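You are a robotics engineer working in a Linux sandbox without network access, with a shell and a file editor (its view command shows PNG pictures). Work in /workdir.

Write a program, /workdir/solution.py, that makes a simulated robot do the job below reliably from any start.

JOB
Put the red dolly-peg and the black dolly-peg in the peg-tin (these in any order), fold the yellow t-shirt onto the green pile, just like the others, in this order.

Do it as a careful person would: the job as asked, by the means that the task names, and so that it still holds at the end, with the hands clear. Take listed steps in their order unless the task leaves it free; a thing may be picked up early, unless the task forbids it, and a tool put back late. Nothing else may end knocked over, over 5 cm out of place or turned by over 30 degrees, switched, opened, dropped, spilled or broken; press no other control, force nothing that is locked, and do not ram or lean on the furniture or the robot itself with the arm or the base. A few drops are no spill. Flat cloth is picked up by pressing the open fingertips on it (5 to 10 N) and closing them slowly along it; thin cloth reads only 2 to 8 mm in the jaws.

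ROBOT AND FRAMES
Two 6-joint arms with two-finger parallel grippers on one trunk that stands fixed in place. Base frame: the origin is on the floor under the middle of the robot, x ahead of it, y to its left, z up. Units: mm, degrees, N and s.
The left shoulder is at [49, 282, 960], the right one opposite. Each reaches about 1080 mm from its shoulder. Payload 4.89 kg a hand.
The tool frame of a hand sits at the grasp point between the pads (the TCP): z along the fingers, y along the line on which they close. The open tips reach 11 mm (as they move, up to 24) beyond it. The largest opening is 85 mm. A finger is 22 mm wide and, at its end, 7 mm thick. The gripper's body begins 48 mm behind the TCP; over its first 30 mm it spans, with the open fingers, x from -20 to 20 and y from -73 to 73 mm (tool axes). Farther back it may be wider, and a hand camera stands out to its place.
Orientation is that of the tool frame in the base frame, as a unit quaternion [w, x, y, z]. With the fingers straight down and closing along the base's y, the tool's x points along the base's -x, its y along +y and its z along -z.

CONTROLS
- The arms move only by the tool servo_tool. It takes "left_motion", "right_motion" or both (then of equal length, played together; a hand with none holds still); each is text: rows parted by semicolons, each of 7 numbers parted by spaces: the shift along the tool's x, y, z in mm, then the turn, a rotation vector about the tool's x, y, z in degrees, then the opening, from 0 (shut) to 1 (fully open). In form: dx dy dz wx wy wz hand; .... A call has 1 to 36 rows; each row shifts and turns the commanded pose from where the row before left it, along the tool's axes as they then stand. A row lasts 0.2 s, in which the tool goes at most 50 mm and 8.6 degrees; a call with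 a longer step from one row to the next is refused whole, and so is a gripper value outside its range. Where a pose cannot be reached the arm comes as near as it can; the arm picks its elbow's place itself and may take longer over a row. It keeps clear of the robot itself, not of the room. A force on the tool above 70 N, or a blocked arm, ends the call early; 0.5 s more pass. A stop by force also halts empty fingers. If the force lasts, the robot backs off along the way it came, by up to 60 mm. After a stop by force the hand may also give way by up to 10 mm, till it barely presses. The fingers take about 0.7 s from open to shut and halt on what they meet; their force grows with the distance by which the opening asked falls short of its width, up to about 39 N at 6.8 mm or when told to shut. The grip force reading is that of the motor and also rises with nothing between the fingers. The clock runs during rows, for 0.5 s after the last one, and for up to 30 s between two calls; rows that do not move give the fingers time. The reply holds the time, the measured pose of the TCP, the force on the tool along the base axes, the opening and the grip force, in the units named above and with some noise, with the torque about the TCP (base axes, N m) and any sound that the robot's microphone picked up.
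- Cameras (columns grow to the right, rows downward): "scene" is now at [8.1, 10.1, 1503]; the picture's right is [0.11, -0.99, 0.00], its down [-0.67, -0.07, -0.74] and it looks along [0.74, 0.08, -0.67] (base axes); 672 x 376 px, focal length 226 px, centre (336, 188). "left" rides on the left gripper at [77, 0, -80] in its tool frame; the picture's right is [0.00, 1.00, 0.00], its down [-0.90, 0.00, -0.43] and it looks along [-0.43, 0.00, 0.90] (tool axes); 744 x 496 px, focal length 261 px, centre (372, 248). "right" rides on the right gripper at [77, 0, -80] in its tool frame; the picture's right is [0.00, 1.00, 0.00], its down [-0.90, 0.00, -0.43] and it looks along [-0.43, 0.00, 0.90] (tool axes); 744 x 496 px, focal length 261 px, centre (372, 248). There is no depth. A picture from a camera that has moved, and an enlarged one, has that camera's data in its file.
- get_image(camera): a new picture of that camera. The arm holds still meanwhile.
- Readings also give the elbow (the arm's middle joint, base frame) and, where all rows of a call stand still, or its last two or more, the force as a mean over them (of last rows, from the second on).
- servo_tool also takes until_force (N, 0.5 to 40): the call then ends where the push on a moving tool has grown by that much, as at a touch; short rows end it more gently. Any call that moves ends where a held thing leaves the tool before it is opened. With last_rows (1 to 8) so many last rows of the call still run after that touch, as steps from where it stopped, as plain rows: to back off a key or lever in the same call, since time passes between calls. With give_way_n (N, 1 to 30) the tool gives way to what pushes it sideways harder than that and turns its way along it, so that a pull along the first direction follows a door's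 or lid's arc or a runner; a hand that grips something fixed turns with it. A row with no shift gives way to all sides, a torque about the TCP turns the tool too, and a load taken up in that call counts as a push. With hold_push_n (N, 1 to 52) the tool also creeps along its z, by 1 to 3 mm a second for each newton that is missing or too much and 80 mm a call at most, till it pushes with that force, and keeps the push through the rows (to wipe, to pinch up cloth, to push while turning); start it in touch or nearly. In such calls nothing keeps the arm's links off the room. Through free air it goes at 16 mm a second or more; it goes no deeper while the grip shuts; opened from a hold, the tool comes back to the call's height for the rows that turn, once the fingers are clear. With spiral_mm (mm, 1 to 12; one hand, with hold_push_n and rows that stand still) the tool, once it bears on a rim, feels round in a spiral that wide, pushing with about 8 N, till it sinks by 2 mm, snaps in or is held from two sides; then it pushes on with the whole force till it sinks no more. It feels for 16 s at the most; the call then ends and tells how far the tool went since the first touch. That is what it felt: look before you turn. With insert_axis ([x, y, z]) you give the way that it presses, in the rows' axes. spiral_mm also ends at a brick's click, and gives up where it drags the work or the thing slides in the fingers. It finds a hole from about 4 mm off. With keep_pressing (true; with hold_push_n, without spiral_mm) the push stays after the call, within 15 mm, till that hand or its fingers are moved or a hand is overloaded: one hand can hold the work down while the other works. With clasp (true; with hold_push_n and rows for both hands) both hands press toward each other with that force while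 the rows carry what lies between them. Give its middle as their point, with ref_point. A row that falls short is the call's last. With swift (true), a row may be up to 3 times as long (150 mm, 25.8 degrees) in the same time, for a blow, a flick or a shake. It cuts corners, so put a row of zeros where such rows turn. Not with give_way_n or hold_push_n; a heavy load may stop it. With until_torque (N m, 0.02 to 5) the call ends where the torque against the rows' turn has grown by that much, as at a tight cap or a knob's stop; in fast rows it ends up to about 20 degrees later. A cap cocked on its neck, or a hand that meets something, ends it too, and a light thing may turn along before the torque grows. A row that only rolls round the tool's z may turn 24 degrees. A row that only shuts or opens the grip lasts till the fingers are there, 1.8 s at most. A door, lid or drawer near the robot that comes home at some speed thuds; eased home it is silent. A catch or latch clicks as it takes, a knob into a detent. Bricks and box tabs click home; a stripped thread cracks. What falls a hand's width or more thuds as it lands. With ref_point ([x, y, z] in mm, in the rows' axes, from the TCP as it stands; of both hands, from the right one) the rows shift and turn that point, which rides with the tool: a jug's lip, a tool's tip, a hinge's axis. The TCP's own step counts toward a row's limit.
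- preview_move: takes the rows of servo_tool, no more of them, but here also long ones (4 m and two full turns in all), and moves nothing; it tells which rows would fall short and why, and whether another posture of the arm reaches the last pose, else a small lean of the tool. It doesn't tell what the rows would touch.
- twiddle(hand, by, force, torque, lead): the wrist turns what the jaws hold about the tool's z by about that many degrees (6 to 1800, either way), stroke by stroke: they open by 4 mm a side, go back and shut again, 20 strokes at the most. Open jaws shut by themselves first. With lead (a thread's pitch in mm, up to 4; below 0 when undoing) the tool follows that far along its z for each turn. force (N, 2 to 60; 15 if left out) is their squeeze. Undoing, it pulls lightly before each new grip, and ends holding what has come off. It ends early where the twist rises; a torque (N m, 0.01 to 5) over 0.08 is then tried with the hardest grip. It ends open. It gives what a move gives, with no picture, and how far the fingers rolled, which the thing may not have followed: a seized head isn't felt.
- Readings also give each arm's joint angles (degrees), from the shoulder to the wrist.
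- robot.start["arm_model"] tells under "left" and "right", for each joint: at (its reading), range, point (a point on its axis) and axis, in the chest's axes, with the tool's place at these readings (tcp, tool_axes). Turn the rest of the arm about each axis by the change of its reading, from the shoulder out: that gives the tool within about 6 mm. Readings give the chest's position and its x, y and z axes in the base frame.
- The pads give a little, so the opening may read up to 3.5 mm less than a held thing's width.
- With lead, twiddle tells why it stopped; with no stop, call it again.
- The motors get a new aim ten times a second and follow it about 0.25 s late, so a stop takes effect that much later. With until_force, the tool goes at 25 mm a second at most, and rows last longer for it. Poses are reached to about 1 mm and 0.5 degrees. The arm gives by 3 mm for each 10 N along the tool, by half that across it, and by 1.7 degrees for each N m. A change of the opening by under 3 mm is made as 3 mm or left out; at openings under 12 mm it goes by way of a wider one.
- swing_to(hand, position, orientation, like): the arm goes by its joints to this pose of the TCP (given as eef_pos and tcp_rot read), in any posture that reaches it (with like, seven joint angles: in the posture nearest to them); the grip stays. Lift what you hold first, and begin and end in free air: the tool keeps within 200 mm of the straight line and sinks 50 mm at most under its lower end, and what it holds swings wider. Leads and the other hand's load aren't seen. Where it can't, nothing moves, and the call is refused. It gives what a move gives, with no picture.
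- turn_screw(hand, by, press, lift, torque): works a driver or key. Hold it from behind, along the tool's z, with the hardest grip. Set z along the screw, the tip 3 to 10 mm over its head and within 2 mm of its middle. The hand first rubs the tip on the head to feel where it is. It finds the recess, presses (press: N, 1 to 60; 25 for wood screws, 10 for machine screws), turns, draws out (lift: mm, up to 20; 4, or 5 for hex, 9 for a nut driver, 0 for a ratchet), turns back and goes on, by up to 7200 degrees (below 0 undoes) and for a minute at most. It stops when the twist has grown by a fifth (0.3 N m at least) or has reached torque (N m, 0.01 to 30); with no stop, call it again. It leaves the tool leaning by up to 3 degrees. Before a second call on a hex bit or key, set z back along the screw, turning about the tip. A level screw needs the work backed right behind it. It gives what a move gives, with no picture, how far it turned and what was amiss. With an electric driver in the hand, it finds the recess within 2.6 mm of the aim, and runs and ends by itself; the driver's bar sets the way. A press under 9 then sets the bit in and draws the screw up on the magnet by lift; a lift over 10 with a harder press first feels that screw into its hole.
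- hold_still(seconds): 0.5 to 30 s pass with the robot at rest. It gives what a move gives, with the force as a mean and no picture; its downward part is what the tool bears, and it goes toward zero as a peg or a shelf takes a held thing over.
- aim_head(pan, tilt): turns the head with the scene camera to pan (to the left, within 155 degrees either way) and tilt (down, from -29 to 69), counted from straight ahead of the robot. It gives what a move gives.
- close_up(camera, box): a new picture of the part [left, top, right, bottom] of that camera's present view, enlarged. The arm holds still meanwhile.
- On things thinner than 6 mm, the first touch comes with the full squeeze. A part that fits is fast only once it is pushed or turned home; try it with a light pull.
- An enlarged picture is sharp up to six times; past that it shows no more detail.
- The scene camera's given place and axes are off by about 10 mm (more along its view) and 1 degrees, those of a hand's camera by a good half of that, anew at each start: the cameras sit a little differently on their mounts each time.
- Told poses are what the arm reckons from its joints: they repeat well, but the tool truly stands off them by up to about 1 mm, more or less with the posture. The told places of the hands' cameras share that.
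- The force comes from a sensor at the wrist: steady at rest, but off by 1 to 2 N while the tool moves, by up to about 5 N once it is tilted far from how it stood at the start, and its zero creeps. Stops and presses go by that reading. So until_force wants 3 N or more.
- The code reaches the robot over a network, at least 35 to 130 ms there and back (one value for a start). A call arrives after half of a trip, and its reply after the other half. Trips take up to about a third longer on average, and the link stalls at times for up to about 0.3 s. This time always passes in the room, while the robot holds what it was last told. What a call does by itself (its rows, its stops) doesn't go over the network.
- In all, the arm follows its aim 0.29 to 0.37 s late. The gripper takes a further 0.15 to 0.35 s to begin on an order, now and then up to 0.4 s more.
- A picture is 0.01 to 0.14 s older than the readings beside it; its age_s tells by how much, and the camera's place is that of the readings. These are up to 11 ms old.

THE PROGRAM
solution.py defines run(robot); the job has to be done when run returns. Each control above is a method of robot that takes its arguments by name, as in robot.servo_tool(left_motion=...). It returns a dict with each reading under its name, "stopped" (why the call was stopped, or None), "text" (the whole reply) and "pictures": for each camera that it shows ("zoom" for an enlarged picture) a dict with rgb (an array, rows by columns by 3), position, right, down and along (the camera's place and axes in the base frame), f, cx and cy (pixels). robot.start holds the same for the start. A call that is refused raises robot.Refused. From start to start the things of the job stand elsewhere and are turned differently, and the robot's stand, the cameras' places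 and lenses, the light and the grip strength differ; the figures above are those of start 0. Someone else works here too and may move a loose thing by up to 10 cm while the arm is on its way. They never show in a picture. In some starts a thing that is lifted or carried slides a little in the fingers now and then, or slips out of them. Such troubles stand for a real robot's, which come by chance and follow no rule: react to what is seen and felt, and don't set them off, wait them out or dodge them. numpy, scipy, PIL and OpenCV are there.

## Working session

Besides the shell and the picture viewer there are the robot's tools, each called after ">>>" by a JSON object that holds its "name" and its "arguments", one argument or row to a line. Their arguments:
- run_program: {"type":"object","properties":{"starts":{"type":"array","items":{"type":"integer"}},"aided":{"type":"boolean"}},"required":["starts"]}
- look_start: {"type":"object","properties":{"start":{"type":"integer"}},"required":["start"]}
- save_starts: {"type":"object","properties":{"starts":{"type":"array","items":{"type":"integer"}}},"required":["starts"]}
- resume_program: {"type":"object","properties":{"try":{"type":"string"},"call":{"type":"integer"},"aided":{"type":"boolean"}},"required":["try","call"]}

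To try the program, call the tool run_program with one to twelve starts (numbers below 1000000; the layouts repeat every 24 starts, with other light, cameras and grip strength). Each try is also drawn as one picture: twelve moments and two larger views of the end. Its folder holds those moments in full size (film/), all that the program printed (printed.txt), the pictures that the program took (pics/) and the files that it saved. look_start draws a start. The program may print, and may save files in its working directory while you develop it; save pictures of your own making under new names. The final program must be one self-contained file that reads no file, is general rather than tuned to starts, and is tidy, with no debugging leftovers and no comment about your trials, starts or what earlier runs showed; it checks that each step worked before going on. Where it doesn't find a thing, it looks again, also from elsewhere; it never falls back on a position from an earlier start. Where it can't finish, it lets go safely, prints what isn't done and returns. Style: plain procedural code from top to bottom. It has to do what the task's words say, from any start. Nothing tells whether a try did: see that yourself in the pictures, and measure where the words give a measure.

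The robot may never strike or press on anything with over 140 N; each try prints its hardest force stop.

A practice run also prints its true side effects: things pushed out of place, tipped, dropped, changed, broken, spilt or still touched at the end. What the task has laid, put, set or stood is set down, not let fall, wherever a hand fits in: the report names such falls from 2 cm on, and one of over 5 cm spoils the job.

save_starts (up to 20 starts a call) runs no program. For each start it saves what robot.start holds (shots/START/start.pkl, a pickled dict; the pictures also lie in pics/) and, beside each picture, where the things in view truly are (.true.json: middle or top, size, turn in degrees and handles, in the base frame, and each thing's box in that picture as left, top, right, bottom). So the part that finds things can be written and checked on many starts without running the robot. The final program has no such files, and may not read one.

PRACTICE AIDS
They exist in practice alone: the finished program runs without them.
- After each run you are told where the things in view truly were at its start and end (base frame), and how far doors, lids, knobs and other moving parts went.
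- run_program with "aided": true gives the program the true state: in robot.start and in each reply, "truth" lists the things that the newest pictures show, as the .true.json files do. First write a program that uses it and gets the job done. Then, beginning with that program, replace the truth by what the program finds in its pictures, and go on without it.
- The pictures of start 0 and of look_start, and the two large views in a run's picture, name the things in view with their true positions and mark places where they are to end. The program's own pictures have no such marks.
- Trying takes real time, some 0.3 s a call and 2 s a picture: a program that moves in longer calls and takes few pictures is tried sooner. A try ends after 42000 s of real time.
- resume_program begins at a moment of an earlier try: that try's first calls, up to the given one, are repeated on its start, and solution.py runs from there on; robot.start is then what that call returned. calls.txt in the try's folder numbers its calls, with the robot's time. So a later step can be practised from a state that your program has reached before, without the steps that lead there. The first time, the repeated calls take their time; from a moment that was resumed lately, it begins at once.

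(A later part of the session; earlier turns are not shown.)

```bash
cd /workdir && cat src/c_pegs.py
```

```text
# ---------------------------------------------------------------- the room

PEG_LENGTH, PEG_WIDTH = 100.0, 16.0
BOX_SIZES = {"blue": (165.0, 96.0, 40.0), "green": (202.0, 170.0, 40.0)}


def table_view():
    """An enlarged scene picture of the table."""
    near, right, left = S.get("edges", (560.0, -800.0, 800.0))
    return take("scene", [above((x, y), 0.0) for x in (near - 20, 1250.0) for y in (right + 100, left)])


def table_ends(picture):
    """The table's right and left ends."""
    cells = grid((640, -1300), (1150, 1300), 5.0)
    top = np.any([colours(picture)[colour] for colour in ("bare", "green", "yellow")], 0)
    ys = cells[0, :, 1][blobs(from_above(picture, top, cells, S["table"]).mean(0) > 0.3)[0]]
    return ys[0], ys[-1]


def table_front(pictures, middle):
    """The table's near edge, where pictures from above turn from floor to table."""
    cells = grid((450, middle - 300), (720, middle + 300), 2.0)
    light = np.median(np.hstack([from_above(p, colours(p)["light"], cells, S["table"]) for p in pictures]), axis=1)
    return cells[np.argmax(light[4:] - light[:-4]) + 2, 0, 0]


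def on_table(picture):
    """The pixels that show the table or what stands on it."""
    near, right, left = S["edges"]
    pixels = np.stack(np.meshgrid(*map(np.arange, picture["rgb"].shape[1::-1])), -1)
    spots = on_level(picture, pixels, S["table"])
    return ((spots > (near - 5, right)) & (spots < (1350.0, left))).all(-1) & (rays(picture, pixels)[1][..., 2] < -0.2)


def box_outline(box, level):
    """Points round a box (x, y, heading, length, width, height) with rounded corners, at a height over the table."""
    ahead = direction(box[2])
    arc = np.stack([direction(a) for a in np.arange(7.5, 360, 15)])
    local = np.sign(arc) * (np.array(box[3:5]) / 2 - 12.0) + 12.0 * arc
    return np.c_[box[:2] + local @ np.stack([ahead, leftward(ahead)]), np.full(len(arc), S["table"] + level)]


def find_box(picture, colour):
    """The tin (blue) or the pile (green) as (x, y, heading, length, width, height), or None."""
    masks = colours(picture)
    parts = blobs(morph(masks[colour] & on_table(picture), cv2.MORPH_CLOSE, 2), 60)
    if not parts:
        return None
    pixels = np.argwhere(parts[0])[:, ::-1]
    sizes = np.array(BOX_SIZES[colour])
    middle, _, _, angle = rectangle(on_level(picture, pixels, S["table"] + sizes[2] / 2))
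    probes = np.stack([direction(a) for a in np.arange(0, 360, 7.5)], 1)
    extent = (pixels @ probes).max(0) + 0.5
    pixel_size = np.linalg.norm(above(middle, 0.0) - picture["position"]) / picture["f"]

    def misfit(box):
        outline = project(picture, np.concatenate([box_outline(box, 0.0), box_outline(box, box[5])]))
        return np.concatenate([((outline @ probes).max(0) - extent) * pixel_size, (box[3:] - sizes) * (3, 3, 5)])

    fits = [least_squares(misfit, [*middle, angle + turn, *sizes], loss="soft_l1", f_scale=2.0) for turn in (0, 45, 90)]
    best = min(fits, key=lambda fit: fit.cost)
    return best.x if np.abs(best.fun).mean() < 4.0 else None


def find_pile(picture):
    """The pile as a box whose heading points to the collars."""
    box = find_box(picture, "green")
    if box is None:
        return None
    cells = grid(box[:2] - 110, box[:2] + 110, 2.0)
    printed = from_above(picture, colours(picture)["purple"], cells, S["table"] + box[5]) > 0.5
    to_collar = box[:2] - cells[printed].mean(0) if printed.sum() > 30 else np.array([1.0, 0.0])
    box[2] = wrap(box[2] + (0 if direction(box[2]) @ to_collar > 0 else 180))
    return box


def in_box(box, points, margin=0.0):
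    ahead = direction(box[2])
    local = (np.asarray(points)[..., :2] - box[:2]) @ np.stack([ahead, leftward(ahead)], 1)
    return (np.abs(local) < box[3:5] / 2 + margin).all(-1)


def bar_scores(image, step, angle):
    """How much more of an image's value lies on a peg-sized bar than round it, for every place of the bar."""
    offsets = grid((-66, -66), (66 + step, 66 + step), step)
    along, across = np.abs(offsets @ direction(angle)), np.abs(offsets @ leftward(direction(angle)))
    bar = np.clip(PEG_LENGTH / 2 + 1 - along, 0, 2) * np.clip(PEG_WIDTH / 2 + 1 - across, 0, 2)
    border = ((along < 45) & (across > 13) & (across < 20)) | ((along > 55) & (along < 63) & (across < 8))
    return cv2.filter2D(image, -1, (bar / bar.sum() - border / border.sum()).astype(np.float32))


def best_bar(picture, image, low, high, z, allowed):
    """The score, the middle and the heading of the likeliest peg at a level, among the allowed places."""
    angles = np.arange(0.0, 180.0, 7.5)
    for step in (2.0, 1.0):
        cells = grid(low, high, step)
        seen = from_above(picture, image, cells, z)
        scores = np.stack([bar_scores(seen, step, angle) for angle in angles]) * allowed(cells)
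        k, i, j = np.unravel_index(scores.argmax(), scores.shape)
        low, high, angle = cells[i, j] - 75, cells[i, j] + 75, angles[k]
        angles = angle + np.arange(-6.0, 6.1, 1.5)
    return scores[k, i, j], np.array([*cells[i, j], z]), angle


def peg_likeness(picture, colour):
    masks = colours(picture)
    if colour == "red":
        return masks["red"].astype(np.float32)
    return np.clip((0.55 - masks["light"]) / 0.25, 0, 1) * masks["black"]


def find_peg(picture, colour, near=None):
    """A peg on the table or on the pile as (middle, heading), or None."""
    front, right, left = S["edges"]
    pile, z = S["pile"], S["table"] + PEG_WIDTH / 2
    low, high = np.array([front - 60, right]), np.array([1300.0, left])
    if near is not None:
        low, high = np.maximum(low, near[:2] - 190), np.minimum(high, near[:2] + 190)
    likeness = peg_likeness(picture, colour)

    def free(cells):
        return ((cells[..., 0] > front + 8) & (cells[..., 1] > right + 20) & (cells[..., 1] < left - 20)
                & ~in_box(S["tin"], cells, 15.0) & ~in_box(pile, cells, 8.0))

    score, middle, angle = max(
        best_bar(picture, likeness, low, high, z, free),
        best_bar(picture, likeness, pile[:2] - 190, pile[:2] + 190, z + pile[5], lambda cells: in_box(pile, cells, -5.0)),
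        key=lambda bar: bar[0])
    return (middle, angle) if score > 0.38 else None


def survey():
    """Calibrate the cameras, and find the table, the pile and the tin."""
    robot = S["robot"]
    note(robot.aim_head(pan=4.0, tilt=37.0))
    move({hand: parked(hand) for hand in HANDS}, speed=450.0)
    whole = take("scene")
    pictures = [table_view()]
    S["white"]["scene"] = table_colour(pictures[0])
    middle = 0.5 * np.mean(table_ends(whole))
    for x, apart, height, yaw, pitch in ((680, 220, 340, 0, -8), (660, 200, 260, 45, 0), (720, 200, 260, -45, -5),
                                         (660, 170, 170, 0, 10)):
        move({hand: (above((x, middle + apart * SIDE[hand]), height), tool(-SIDE[hand] * yaw, pitch), FULL_OPENING)
              for hand in HANDS}, speed=400.0)
        note(robot.hold_still(seconds=0.5))
        pictures += [take(hand) for hand in HANDS]
    if calibrate(pictures) < 0.5:
        print("The cameras' calibration is poor.")
    S["edges"] = (table_front(pictures[1:3], middle), *table_ends(whole))
    withdraw(HANDS)
    for attempt in range(3):
        picture = table_view() if attempt == 0 else hand_view("right", (700.0 + 120 * attempt, S["edges"][1] + 330), 380.0)
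        for name, box in (("pile", find_pile(picture)), ("tin", find_box(picture, "blue"))):
            if box is not None and name not in S:
                S[name] = box
        if "pile" in S and "tin" in S:
            return
    raise GiveUp("the pile or the tin was not found")


def hand_view(hand, spot, height, yaw=0.0):
    """A hand camera's picture of a spot on the table, from about that height."""
    position = above(spot, height)
    for _ in range(40):
        rotation = leant_tool(hand, position, yaw)
        if np.degrees(np.arccos(-rotation[2, 2])) < 16 and reach_left(hand, position, rotation) > 0:
            break
        position[:2] -= 15.0 * direction(outward(hand, position))
    move({hand: (position, rotation, FULL_OPENING)}, speed=400.0)
    return take(hand)


# ---------------------------------------------------------------- pegs

def hand_shape(opening):
    """Points on the outside of a gripper, in its tool frame."""
    half = opening / 2
    sections = np.array([(tip_reach(opening), 11, half + 7), (-12, 11, half + 14), (-27, 14, half + 32), (-48, 20, 58),
                         (-66, 20, 69), (-90, 38, 69)])
    levels = np.arange(sections[0, 0], -91, -9.0)
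    thick, wide = (np.interp(-levels, -sections[:, 0], sections[:, k]) for k in (1, 2))
    points = [(a * min(t, 20 if abs(b) == 1 else 40), b * w, z) for z, t, w in zip(levels, thick, wide)
              for a in (-1, 1) for b in (-1, -0.5, 0.5, 1)]
    points += [(x, y, z) for x in (62, 95) for y in (-16, 16) for z in (-68, -110)]
    points += [(-68, y, z) for y in (-22, 22) for z in (-92, -135)]
    return np.array(points, float)


def box_distance(box, points):
    """How far points lie outside a box's outline; below zero inside it."""
    ahead = direction(box[2])
    local = np.abs((points[..., :2] - box[:2]) @ np.stack([ahead, leftward(ahead)], 1)) - (box[3:5] / 2 - 12.0)
    return np.linalg.norm(np.maximum(local, 0), axis=-1) + np.minimum(local.max(-1), 0) - 12.0


def tin_clearance(points):
    """The least gap that each set of points keeps to the tin's floor and wall and to the pile."""
    tin, pile = S["tin"], S["pile"]
    height = points[..., 2] - S["table"]
    wall = np.hypot(np.maximum(np.abs(box_distance(tin, points) + 1.5) - 1.5, 0), np.maximum(height - tin[5], 0))
    inside = box_distance(tin, points) < 0
    shirts = np.hypot(np.maximum(box_distance(pile, points), 0), np.maximum(height - pile[5], 0))
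    return np.minimum(np.minimum(wall, shirts), np.where(inside, 3 * (height - 4.0), height)).min(-1)


def peg_grip(middle, yaw, pitch, offset):
    """The tool pose that holds a lying peg at an offset along it, with the tips just clear of what it lies on."""
    rotation = spin(UP, yaw) @ spin([0, 1, 0], -pitch) @ tool(0.0)
    angle = np.radians(np.abs(pitch))
    depth = tip_reach(PEG_WIDTH) - (6.5 - 11.0 * np.sin(angle)) / np.cos(angle)
    along = spin(UP, yaw)[..., 0] * np.asarray(offset)[..., None]
    return middle + along - rotation[..., 2] * np.asarray(depth)[..., None], rotation


def plan_placing(lying, peg=None, grip=None):
    """The grip (pitch, offset) and the tool pose that lay a peg low and clear in the tin, beside one lying there."""
    tin = S["tin"]
    random = np.random.default_rng(0)
    across = leftward(direction(tin[2]))
    across *= np.sign(across @ direction(outward("right", tin)))
    low = np.array([-25.0, -25.0, -35.0, -50.0, 1.0, -25.0, -22.0])
    high = np.array([25.0, 25.0, 35.0, 50.0, 18.0, 25.0, 22.0])
    if grip is not None:
        low[5:] = high[5:] = grip
    shape = hand_shape(PEG_WIDTH + 12)
    best = None
    for flip in (0.0, 180.0):
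        samples = random.uniform(low, high, (2500, 7))
        for spread in (0.12, 0.05, 0.0):
            lengthwise, sideways, turn, roll, gap, pitch, offset = samples.T
            yaw = tin[2] + flip + turn
            axis = spin(UP, yaw)[..., 0]
            middle = np.c_[tin[:2] + np.outer(lengthwise, direction(tin[2])) + np.outer(sideways, across),
                           S["table"] + 4.0 + PEG_WIDTH / 2 + gap]
            position, rotation = peg_grip(middle, yaw, pitch, offset)
            rolled = Rotation.from_rotvec(axis * roll[:, None], degrees=True).as_matrix()
            position, rotation = middle + (rolled @ (position - middle)[..., None])[..., 0], rolled @ rotation
            stretch = np.minimum(reach_left("right", position, rotation), reach_left("right", position + 45 * UP, rotation))
            if peg is not None:
                picks = [reach_left("right", *peg_grip(peg[0], peg[1] + turned + 0 * yaw, pitch, offset)) for turned in (0, 180)]
                stretch = np.minimum(stretch, np.maximum(*picks) - 12.0)
            ends = middle[:, None] + axis[:, None] * np.array([-1.0, 1.0])[:, None] * (PEG_LENGTH / 2 - 4)
            room = np.minimum(-box_distance(tin, ends).max(-1) - 13.0,
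                              tin_clearance(position[:, None] + shape @ rotation.transpose(0, 2, 1)))
            if lying is None:
                crowding = 0.1 * np.abs(sideways - 20.0)
            else:
                off_line = (ends[..., :2] - lying[0][:2]) @ leftward(direction(lying[1]))
                crowding = 0.2 * np.clip(22.0 - (off_line * np.sign(off_line.sum(-1))[:, None]).min(-1), 0, 25)
            merit = (np.minimum(room, 9.0) - 0.25 * gap - crowding - 0.05 * np.abs(pitch)
                     - 0.05 * np.abs(offset) - 0.03 * np.abs(roll) + 2.0 * np.minimum(stretch - 5.0, 0))
            order = np.argsort(-merit)[:25]
            k = order[0]
            if stretch[k] > 2 and room[k] > 2 and (best is None or merit[k] > best[0]):
                best = merit[k], (pitch[k], offset[k]), position[k], rotation[k]
            samples = np.clip(np.repeat(samples[order], 40, 0) + random.normal(size=(1000, 7)) * spread * (high - low), low, high)
    return best and best[1:]


def look_for_peg(colour):
    """Find a peg with the scene camera, else with the hands' cameras."""
    peg = find_peg(table_view(), colour)
    for hand in HANDS:
        if peg is None:
            peg = find_peg(hand_view(hand, (760.0, np.mean(S["edges"][1:]) + 220 * SIDE[hand]), 330.0), colour)
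            withdraw([hand])
    return peg


def pick_peg(hand, colour, peg, grip):
    """Take a peg up from where a close look shows it; tell whether it is held."""
    for looks in range(4):
        poses = [peg_grip(peg[0], peg[1] + turned, *grip) for turned in (0.0, 180.0)]
        position, rotation = max(poses, key=lambda pose: min(reach_left(hand, *pose), 15) - 0.01 * abs(posture(hand, *pose)[1])
                                 - 5 * looks * np.abs(pose[1] - S["aim"][hand][1]).sum())
        if reach_left(hand, position, rotation) < 3:
            return False
        hover = position + 75.0 * UP
        if looks and np.linalg.norm(hover - place(hand)) < 14.0:
            break
        move({hand: [(hover + 50 * UP * (place(hand)[2] > hover[2] + 60), rotation, 60.0), (hover, None, None)]}, speed=350.0)
        peg = find_peg(take(hand), colour, peg[0])
        if peg is None:
            return False
    else:
        return False
    move({hand: [(position + 45 * UP, rotation, 31.0), (position + 14 * UP, None, None)]}, speed=100.0)
    move({hand: (position, None, None)}, speed=25.0, until_force=6.0)
    set_opening({hand: 0.0})
    move({hand: (above(position, 95.0 + position[2] - S["table"] - 26), None, None)}, speed=120.0)
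    return holds_peg(hand)


def holds_peg(hand):
    return 8.0 < grip_width(hand) < 22.0


def relay_peg(hand, colour, peg):
    """Bring a peg to where the right hand can take it in any grip."""
    other = find_peg(table_view(), "black" if colour == "red" else "red")
    spots = [np.array([x, S["pile"][1] + y]) for y in (270.0, 340.0) for x in (720.0, 790.0, 670.0)]
    spots = [spot for spot in spots if other is None or np.linalg.norm(spot - other[0][:2]) > 110] or spots
    spot = min(spots, key=lambda spot: abs(spot[1]))
    spot = above((spot[0], max(spot[1], -120.0) if hand == "left" else spot[1]), PEG_WIDTH / 2)
    for pitch in (0.0, 15.0, 30.0):
        if max(reach_left(hand, *peg_grip(peg[0], peg[1] + turned, pitch, 0.0)) for turned in (0, 180)) > 15:
            break
    if pick_peg(hand, colour, peg, (pitch, 0.0)):
        position, rotation = peg_grip(spot, outward(hand, spot) / 2, pitch, 0.0)
        move({hand: [(position + 85 * UP, rotation, None), (position + 12 * UP, None, None)]}, speed=160.0)
        move({hand: (position, None, None)}, speed=25.0, until_force=4.0)
    set_opening({hand: 34.0})
    withdraw([hand])


def lay_peg_in_tin(lying, grip):
    """Carry the held peg to the tin, as it now stands, and let go of it on the tin's floor; tell whether that was done."""
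    for attempt in range(3):
        plan = plan_placing(lying, grip=grip)
        if plan is None:
            raise GiveUp("the tin is out of reach")
        position, rotation = plan[1:]
        back = np.array([*direction(outward("right", position)), 0.0])
        if attempt == 0:
            move({"right": (np.array([*(position - 230 * back)[:2], S["table"] + 130]), rotation, None)}, speed=200.0)
        if not holds_peg("right"):
            return False
        seen = find_box(take("right"), "blue")
        if seen is None or np.linalg.norm(seen[:2] - S["tin"][:2]) < 12:
            break
        S["tin"] = seen
    move({"right": [(position + 80 * UP - 25 * back, rotation, None), (position + 45 * UP, None, None)]}, speed=160.0)
    if not holds_peg("right"):
        return False
    move({"right": (position, None, None)}, speed=25.0, until_force=4.0)
    set_opening({"right": PEG_WIDTH + 12})
    move({"right": [(place("right") + 45 * UP, None, None), (position + 110 * UP - 60 * back, None, None)]}, speed=100.0)
    return True


def peg_in_tin(colour):
    """Look into the tin from close by; return the peg as (middle, heading) if it lies there."""
    tin = S["tin"]
    spot = above(tin[:2] - 150 * direction(outward("right", tin)), 230.0)
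    move({"right": (spot, leant_tool("right", spot, outward("right", spot)), FULL_OPENING)}, speed=350.0)
    picture = take("right", np.concatenate([box_outline(tin, -20.0), box_outline(tin, 70.0)]))
    likeness = colours(picture)["red" if colour == "red" else "soot"]
    score, middle, angle = best_bar(picture, likeness, tin[:2] - 150, tin[:2] + 150, S["table"] + 14.0,
                                    lambda cells: in_box(tin, cells))
    return (middle, angle) if score > 0.5 else None


def put_pegs_in_tin():
    """Put both pegs in the tin; return the colours of those that are not there."""
    waiting, lying = ["red", "black"], None
    for _ in range(10):
        if not waiting:
            break
        colour = waiting[0]
        seen = find_box(table_view(), "blue")
        S["tin"] = S["tin"] if seen is None else seen
        peg = look_for_peg(colour)
        released = False
        if peg is not None:
            plan = plan_placing(lying, peg=peg)
            if plan is None:
                relay_peg("left" if peg[0][1] > 0 else "right", colour, peg)
                continue
            released = pick_peg("right", colour, peg, plan[0]) and lay_peg_in_tin(lying, plan[0])
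        seen = peg_in_tin(colour) if released or peg is None else None
        withdraw(["right"])
        if seen is not None or (released and find_peg(table_view(), colour) is None):
            waiting.remove(colour)
            lying = seen
        else:
            waiting.reverse()
    return waiting
```

```bash
cd /workdir && cat dev/dbg.py dev/e6.py build.sh
```

```text
# ---- development only
import time, pickle
def _wrap_robot(robot):
    class W:
        Refused = robot.Refused
        start = robot.start
        def __getattr__(self, name):
            f = getattr(robot, name)
            def call(**kw):
                if time.time() - LOG['t0'] > LOG['limit']: raise TimeoutError('dev time limit')
                t = time.time(); r = f(**kw); LOG['n'] += 1
                if r.get('truth'): LOG['truth'] = r['truth']
                if name in ('servo_tool', 'hold_still', 'swing_to'):
                    hs = [h for h in HANDS if h + '_motion' in kw] or HANDS
                    n = max([kw[h + '_motion'].count(';') + 1 for h in HANDS if h + '_motion' in kw] or [0])
                    LOG['lines'].append('#%d t=%.1f real %.0f rows %d %s ' % (LOG['n'], r['clock'], time.time() - t, n, {k: v for k, v in kw.items() if 'motion' not in k} or '') + ' '.join('%s %s F%s w%.1f g%.0f' % (h[0], r[h + '_eef_pos'], r[h + '_force'], r[h + '_grip_width'], r[h + '_finger_force']) for h in hs) + ' ' + (r['stopped'] or '')[:90] + ''.join(' | ' + l for l in r['text'].split('\n') if any(w in l for w in ('short', 'sound', 'heard', 'clear', 'slid', 'left the'))))
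                elif name in ('get_image', 'close_up'):
                    y = [t for t in r.get('truth') or [] if 'yellow' in t['name']]
                    LOG['lines'].append('#%d %s %s ' % (LOG['n'], name, kw['camera']) + (str({k: (np.array(v).astype(int).tolist() if k != 'lies_open' else v) for k, v in y[0].items() if k not in ('name', 'box', 'corners')}) if y else ''))
                    p = dict(list(r['pictures'].values())[0]) if len(r['pictures']) == 1 else dict(r['pictures']['zoom' if name == 'close_up' else kw['camera']])
                    p['png'] = cv2.imencode('.png', p.pop('rgb')[..., ::-1])[1]
                    p.update(n=LOG['n'], camera=kw['camera'], truth=r.get('truth'), reply={k: v for k, v in S['reply'].items() if k not in ('pictures', 'text', 'arm_model', 'truth')}, tag=LOG['tag'], table=S['table'], mount={k: v.copy() for k, v in S['mount'].items()}, white=dict(S['white']))
                    LOG['pics'].append(p)
                return r
            return call
    return W()
LOG = dict(t0=time.time(), limit=3000, n=0, lines=[], pics=[], tag='', truth=None, data={})
def say(*a):
    LOG['lines'].append('   ' + ' '.join(str(np.round(x, 1).tolist() if isinstance(x, (np.ndarray, float, np.floating)) else x) for x in a))
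def tag(t):
    LOG['tag'] = t; say('==', t)
def truth(name):
    return [t for t in LOG['truth'] if name in t['name']][0]
LAYOUTS = {0: [501, 251, 1065], 1: [572, 184, 1082], 2: [563, 345, 1028], 3: [616, 477, 1101], 4: [642, 328, 1091], 5: [533, 173, 1010], 6: [500, 253, 1098], 7: [589, 334, 1046], 8: [603, 254, 1076], 9: [680, 157, 1002], 10: [501, 252, 1075], 11: [584, 194, 1091], 12: [540, 342, 1048], 13: [544, 135, 1088], 14: [651, 407, 996], 15: [664, 418, 1036], 16: [561, 435, 1102], 17: [577, 224, 1075], 18: [607, 229, 1068], 19: [550, 544, 1031], 20: [453, 403, 1104], 21: [660, 432, 1077], 22: [590, 466, 1023], 23: [526, 349, 1061]}
def layout(robot):
    return min(LAYOUTS, key=lambda k: np.linalg.norm(np.subtract(LAYOUTS[k], robot.start['left_eef_pos'])))
def run(robot):
    t0 = time.time(); LOG['truth'] = robot.start.get('truth')
    try:
        main(_wrap_robot(robot))
    except Exception:
        import traceback; say(traceback.format_exc()); print(traceback.format_exc()[-500:])
    finally:
        open('log.txt', 'w').write('\n'.join(LOG['lines']) + '\n')
        pickle.dump(dict(pics=LOG['pics'], data=LOG['data']), open('pics.pkl', 'wb'))
        print('real %.0f' % (time.time() - t0))
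def shirt():
    t = truth('yellow'); return np.array(t['own_corners'] + [t['neck']], float)
def look(middle=None):
    mask = find_shirt(middle)
    m = table_cells()[mask].mean(0)
    if middle is not None and abs(m[1] - middle) > 120: mask = find_shirt(m[1])
    return mask
def dev_look(middle):
    withdraw(HANDS)
    take('scene', [above((x, middle + y), 0.0) for x in (570, 1100) for y in (-330, 330)])
    return look(middle)
def box_shape(length, half):
    return np.array([(b, a) for b in np.linspace(-15, length, 8) for a in np.linspace(-half, half, 5)])
def ends_of(outline):
    d = np.linalg.norm(outline[:, None] - outline, axis=2); a, b = np.unravel_index(d.argmax(), d.shape)
    way = unit(outline[a] - outline[b]); return [(outline[a], way), (outline[b], -way)]
def two_hands(tips, inset=20.0):
    spots = [t[0] - inset * t[1] for t in tips]
    return plan_pinches([([s], heading(spots[0] - spots[1]) + 90) for s in spots])
def main(robot):
    k = layout(robot); LOG['limit'] = 4200
    V = VARIANT(k)
    P.update(slow=V % 2 == 1, step=(5.0, 2.5)[V // 2 % 2])
    begin(robot); survey()
    left = put_pegs_in_tin()
    say('edges', np.array(S['edges']), 'tin', S['tin'], 'pile', S['pile'], 'left over', left, P, V)
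    if left: print('left over', left)
    unfold(V)
def VARIANT(k): return [0, 1, 3, 5, 12, 19, 13, 20].index(k)
def unfold(V):
    tag('heap'); mask = look(); c = work_middle()
    for trial in range(2):
        tips = ends_of(outline_of(mask)); middle = table_cells()[mask].mean(0)
        plan = two_hands(tips)
        if plan is not None and plan[0] < 215: break
        tag('drag')
        goal = np.array([S['edges'][0] + 170, c])
        if V % 3 == 2:
            t = min(tips, key=lambda t: t[0][1]); spot = t[0] - 20 * t[1]; closing = heading(t[1]) + 90; shift = goal - middle + (0, -30)
        else:
            spot = middle; closing = heading(tips[0][1]) + 90; shift = goal - middle
        plan = plan_pinches([([spot, spot + shift], closing)])[1]; hand = list(plan)[0]
        say('drag', spot, shift, plan)
        pinch(plan, 32.0 if V % 3 == 2 else 45.0)
        rot = tool(*plan[hand][1:])
        let_go([hand], path({hand: [tips_at(spot, 14.0, rot, 0.0), tips_at(spot + shift, 14.0, rot, 0.0)]}, 200.0))
        tag('dragged'); mask = dev_look(c)
    last = None
    for hold in range(4):
        tag('hold%d' % hold)
        outline = outline_of(mask); corners = corners_of(outline); T = shirt()
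        seen = {}
        for name, t in zip(('H1', 'H2', 'S1', 'S2'), T):
            near = [q for q in corners if np.linalg.norm(q[0] - t[:2]) < 38]
            if near: seen[name] = min(near, key=lambda q: np.linalg.norm(q[0] - t[:2]))
        pairs = [p for p in (('H1', 'H2'), ('S1', 'S2'), ('H1', 'S2'), ('H2', 'S1'), ('H1', 'S1'), ('H2', 'S2')) if p != last and all(n in seen for n in p)]
        if last == ('H1', 'H2') and (truth('yellow')['lies_open'] > .93 or ('S1', 'S2') not in pairs): break
        options = [(p, two_hands([seen[n] for n in p])) for p in pairs if hold] + [(None, two_hands(ends_of(outline)))]
        options = [o for o in options if o[1] is not None]
        if not options: print('no plan'); return
        last, (cost, plan) = options[0]
        say('seen', list(seen), 'pair', last, 'cost', cost, plan)
        if not pinch(plan):
            say('MISS'); let_go(HANDS); mask = look(c); last = None; continue
        take('left'); take('right')
        apart = hold_up(plan)
        if apart is None:
            say('LOST'); print('lost')
            move({h: carried(h, held_spot(h)[:2] + (60, 0), 120.0, 90 + S['twist'][h]) for h in HANDS}); let_go(HANDS); mask = look(); last = None; continue
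        length = min(hang_length(), 450.0); say('apart', apart, 'length', length)
        front = colours(S['curtain'])['purple'][cloth_pixels(S['curtain'])].sum(); say('purple', front)
        ways = np.arange(-30.0, 31, 15) + (180 if (front > 60) != (hold == 0 and V % 2 == 0) else 0)
        middle = lay_out(apart, length, ways, box_shape(length, max(apart / 2 + 30, 220)))
        tag('laid%d' % hold); mask = dev_look(middle[1])
        print(last, round(apart), round(length), truth('yellow')['lies_open'], end='; ')
    print('sim', S['reply']['clock'])
#!/bin/sh
cd /workdir; cat src/*.py dev/dbg.py dev/$1.py > solution.py; python3 -c "import ast;ast.parse(open('solution.py').read())"; python3 -m pyflakes solution.py 2>/dev/null; wc -l solution.py
```

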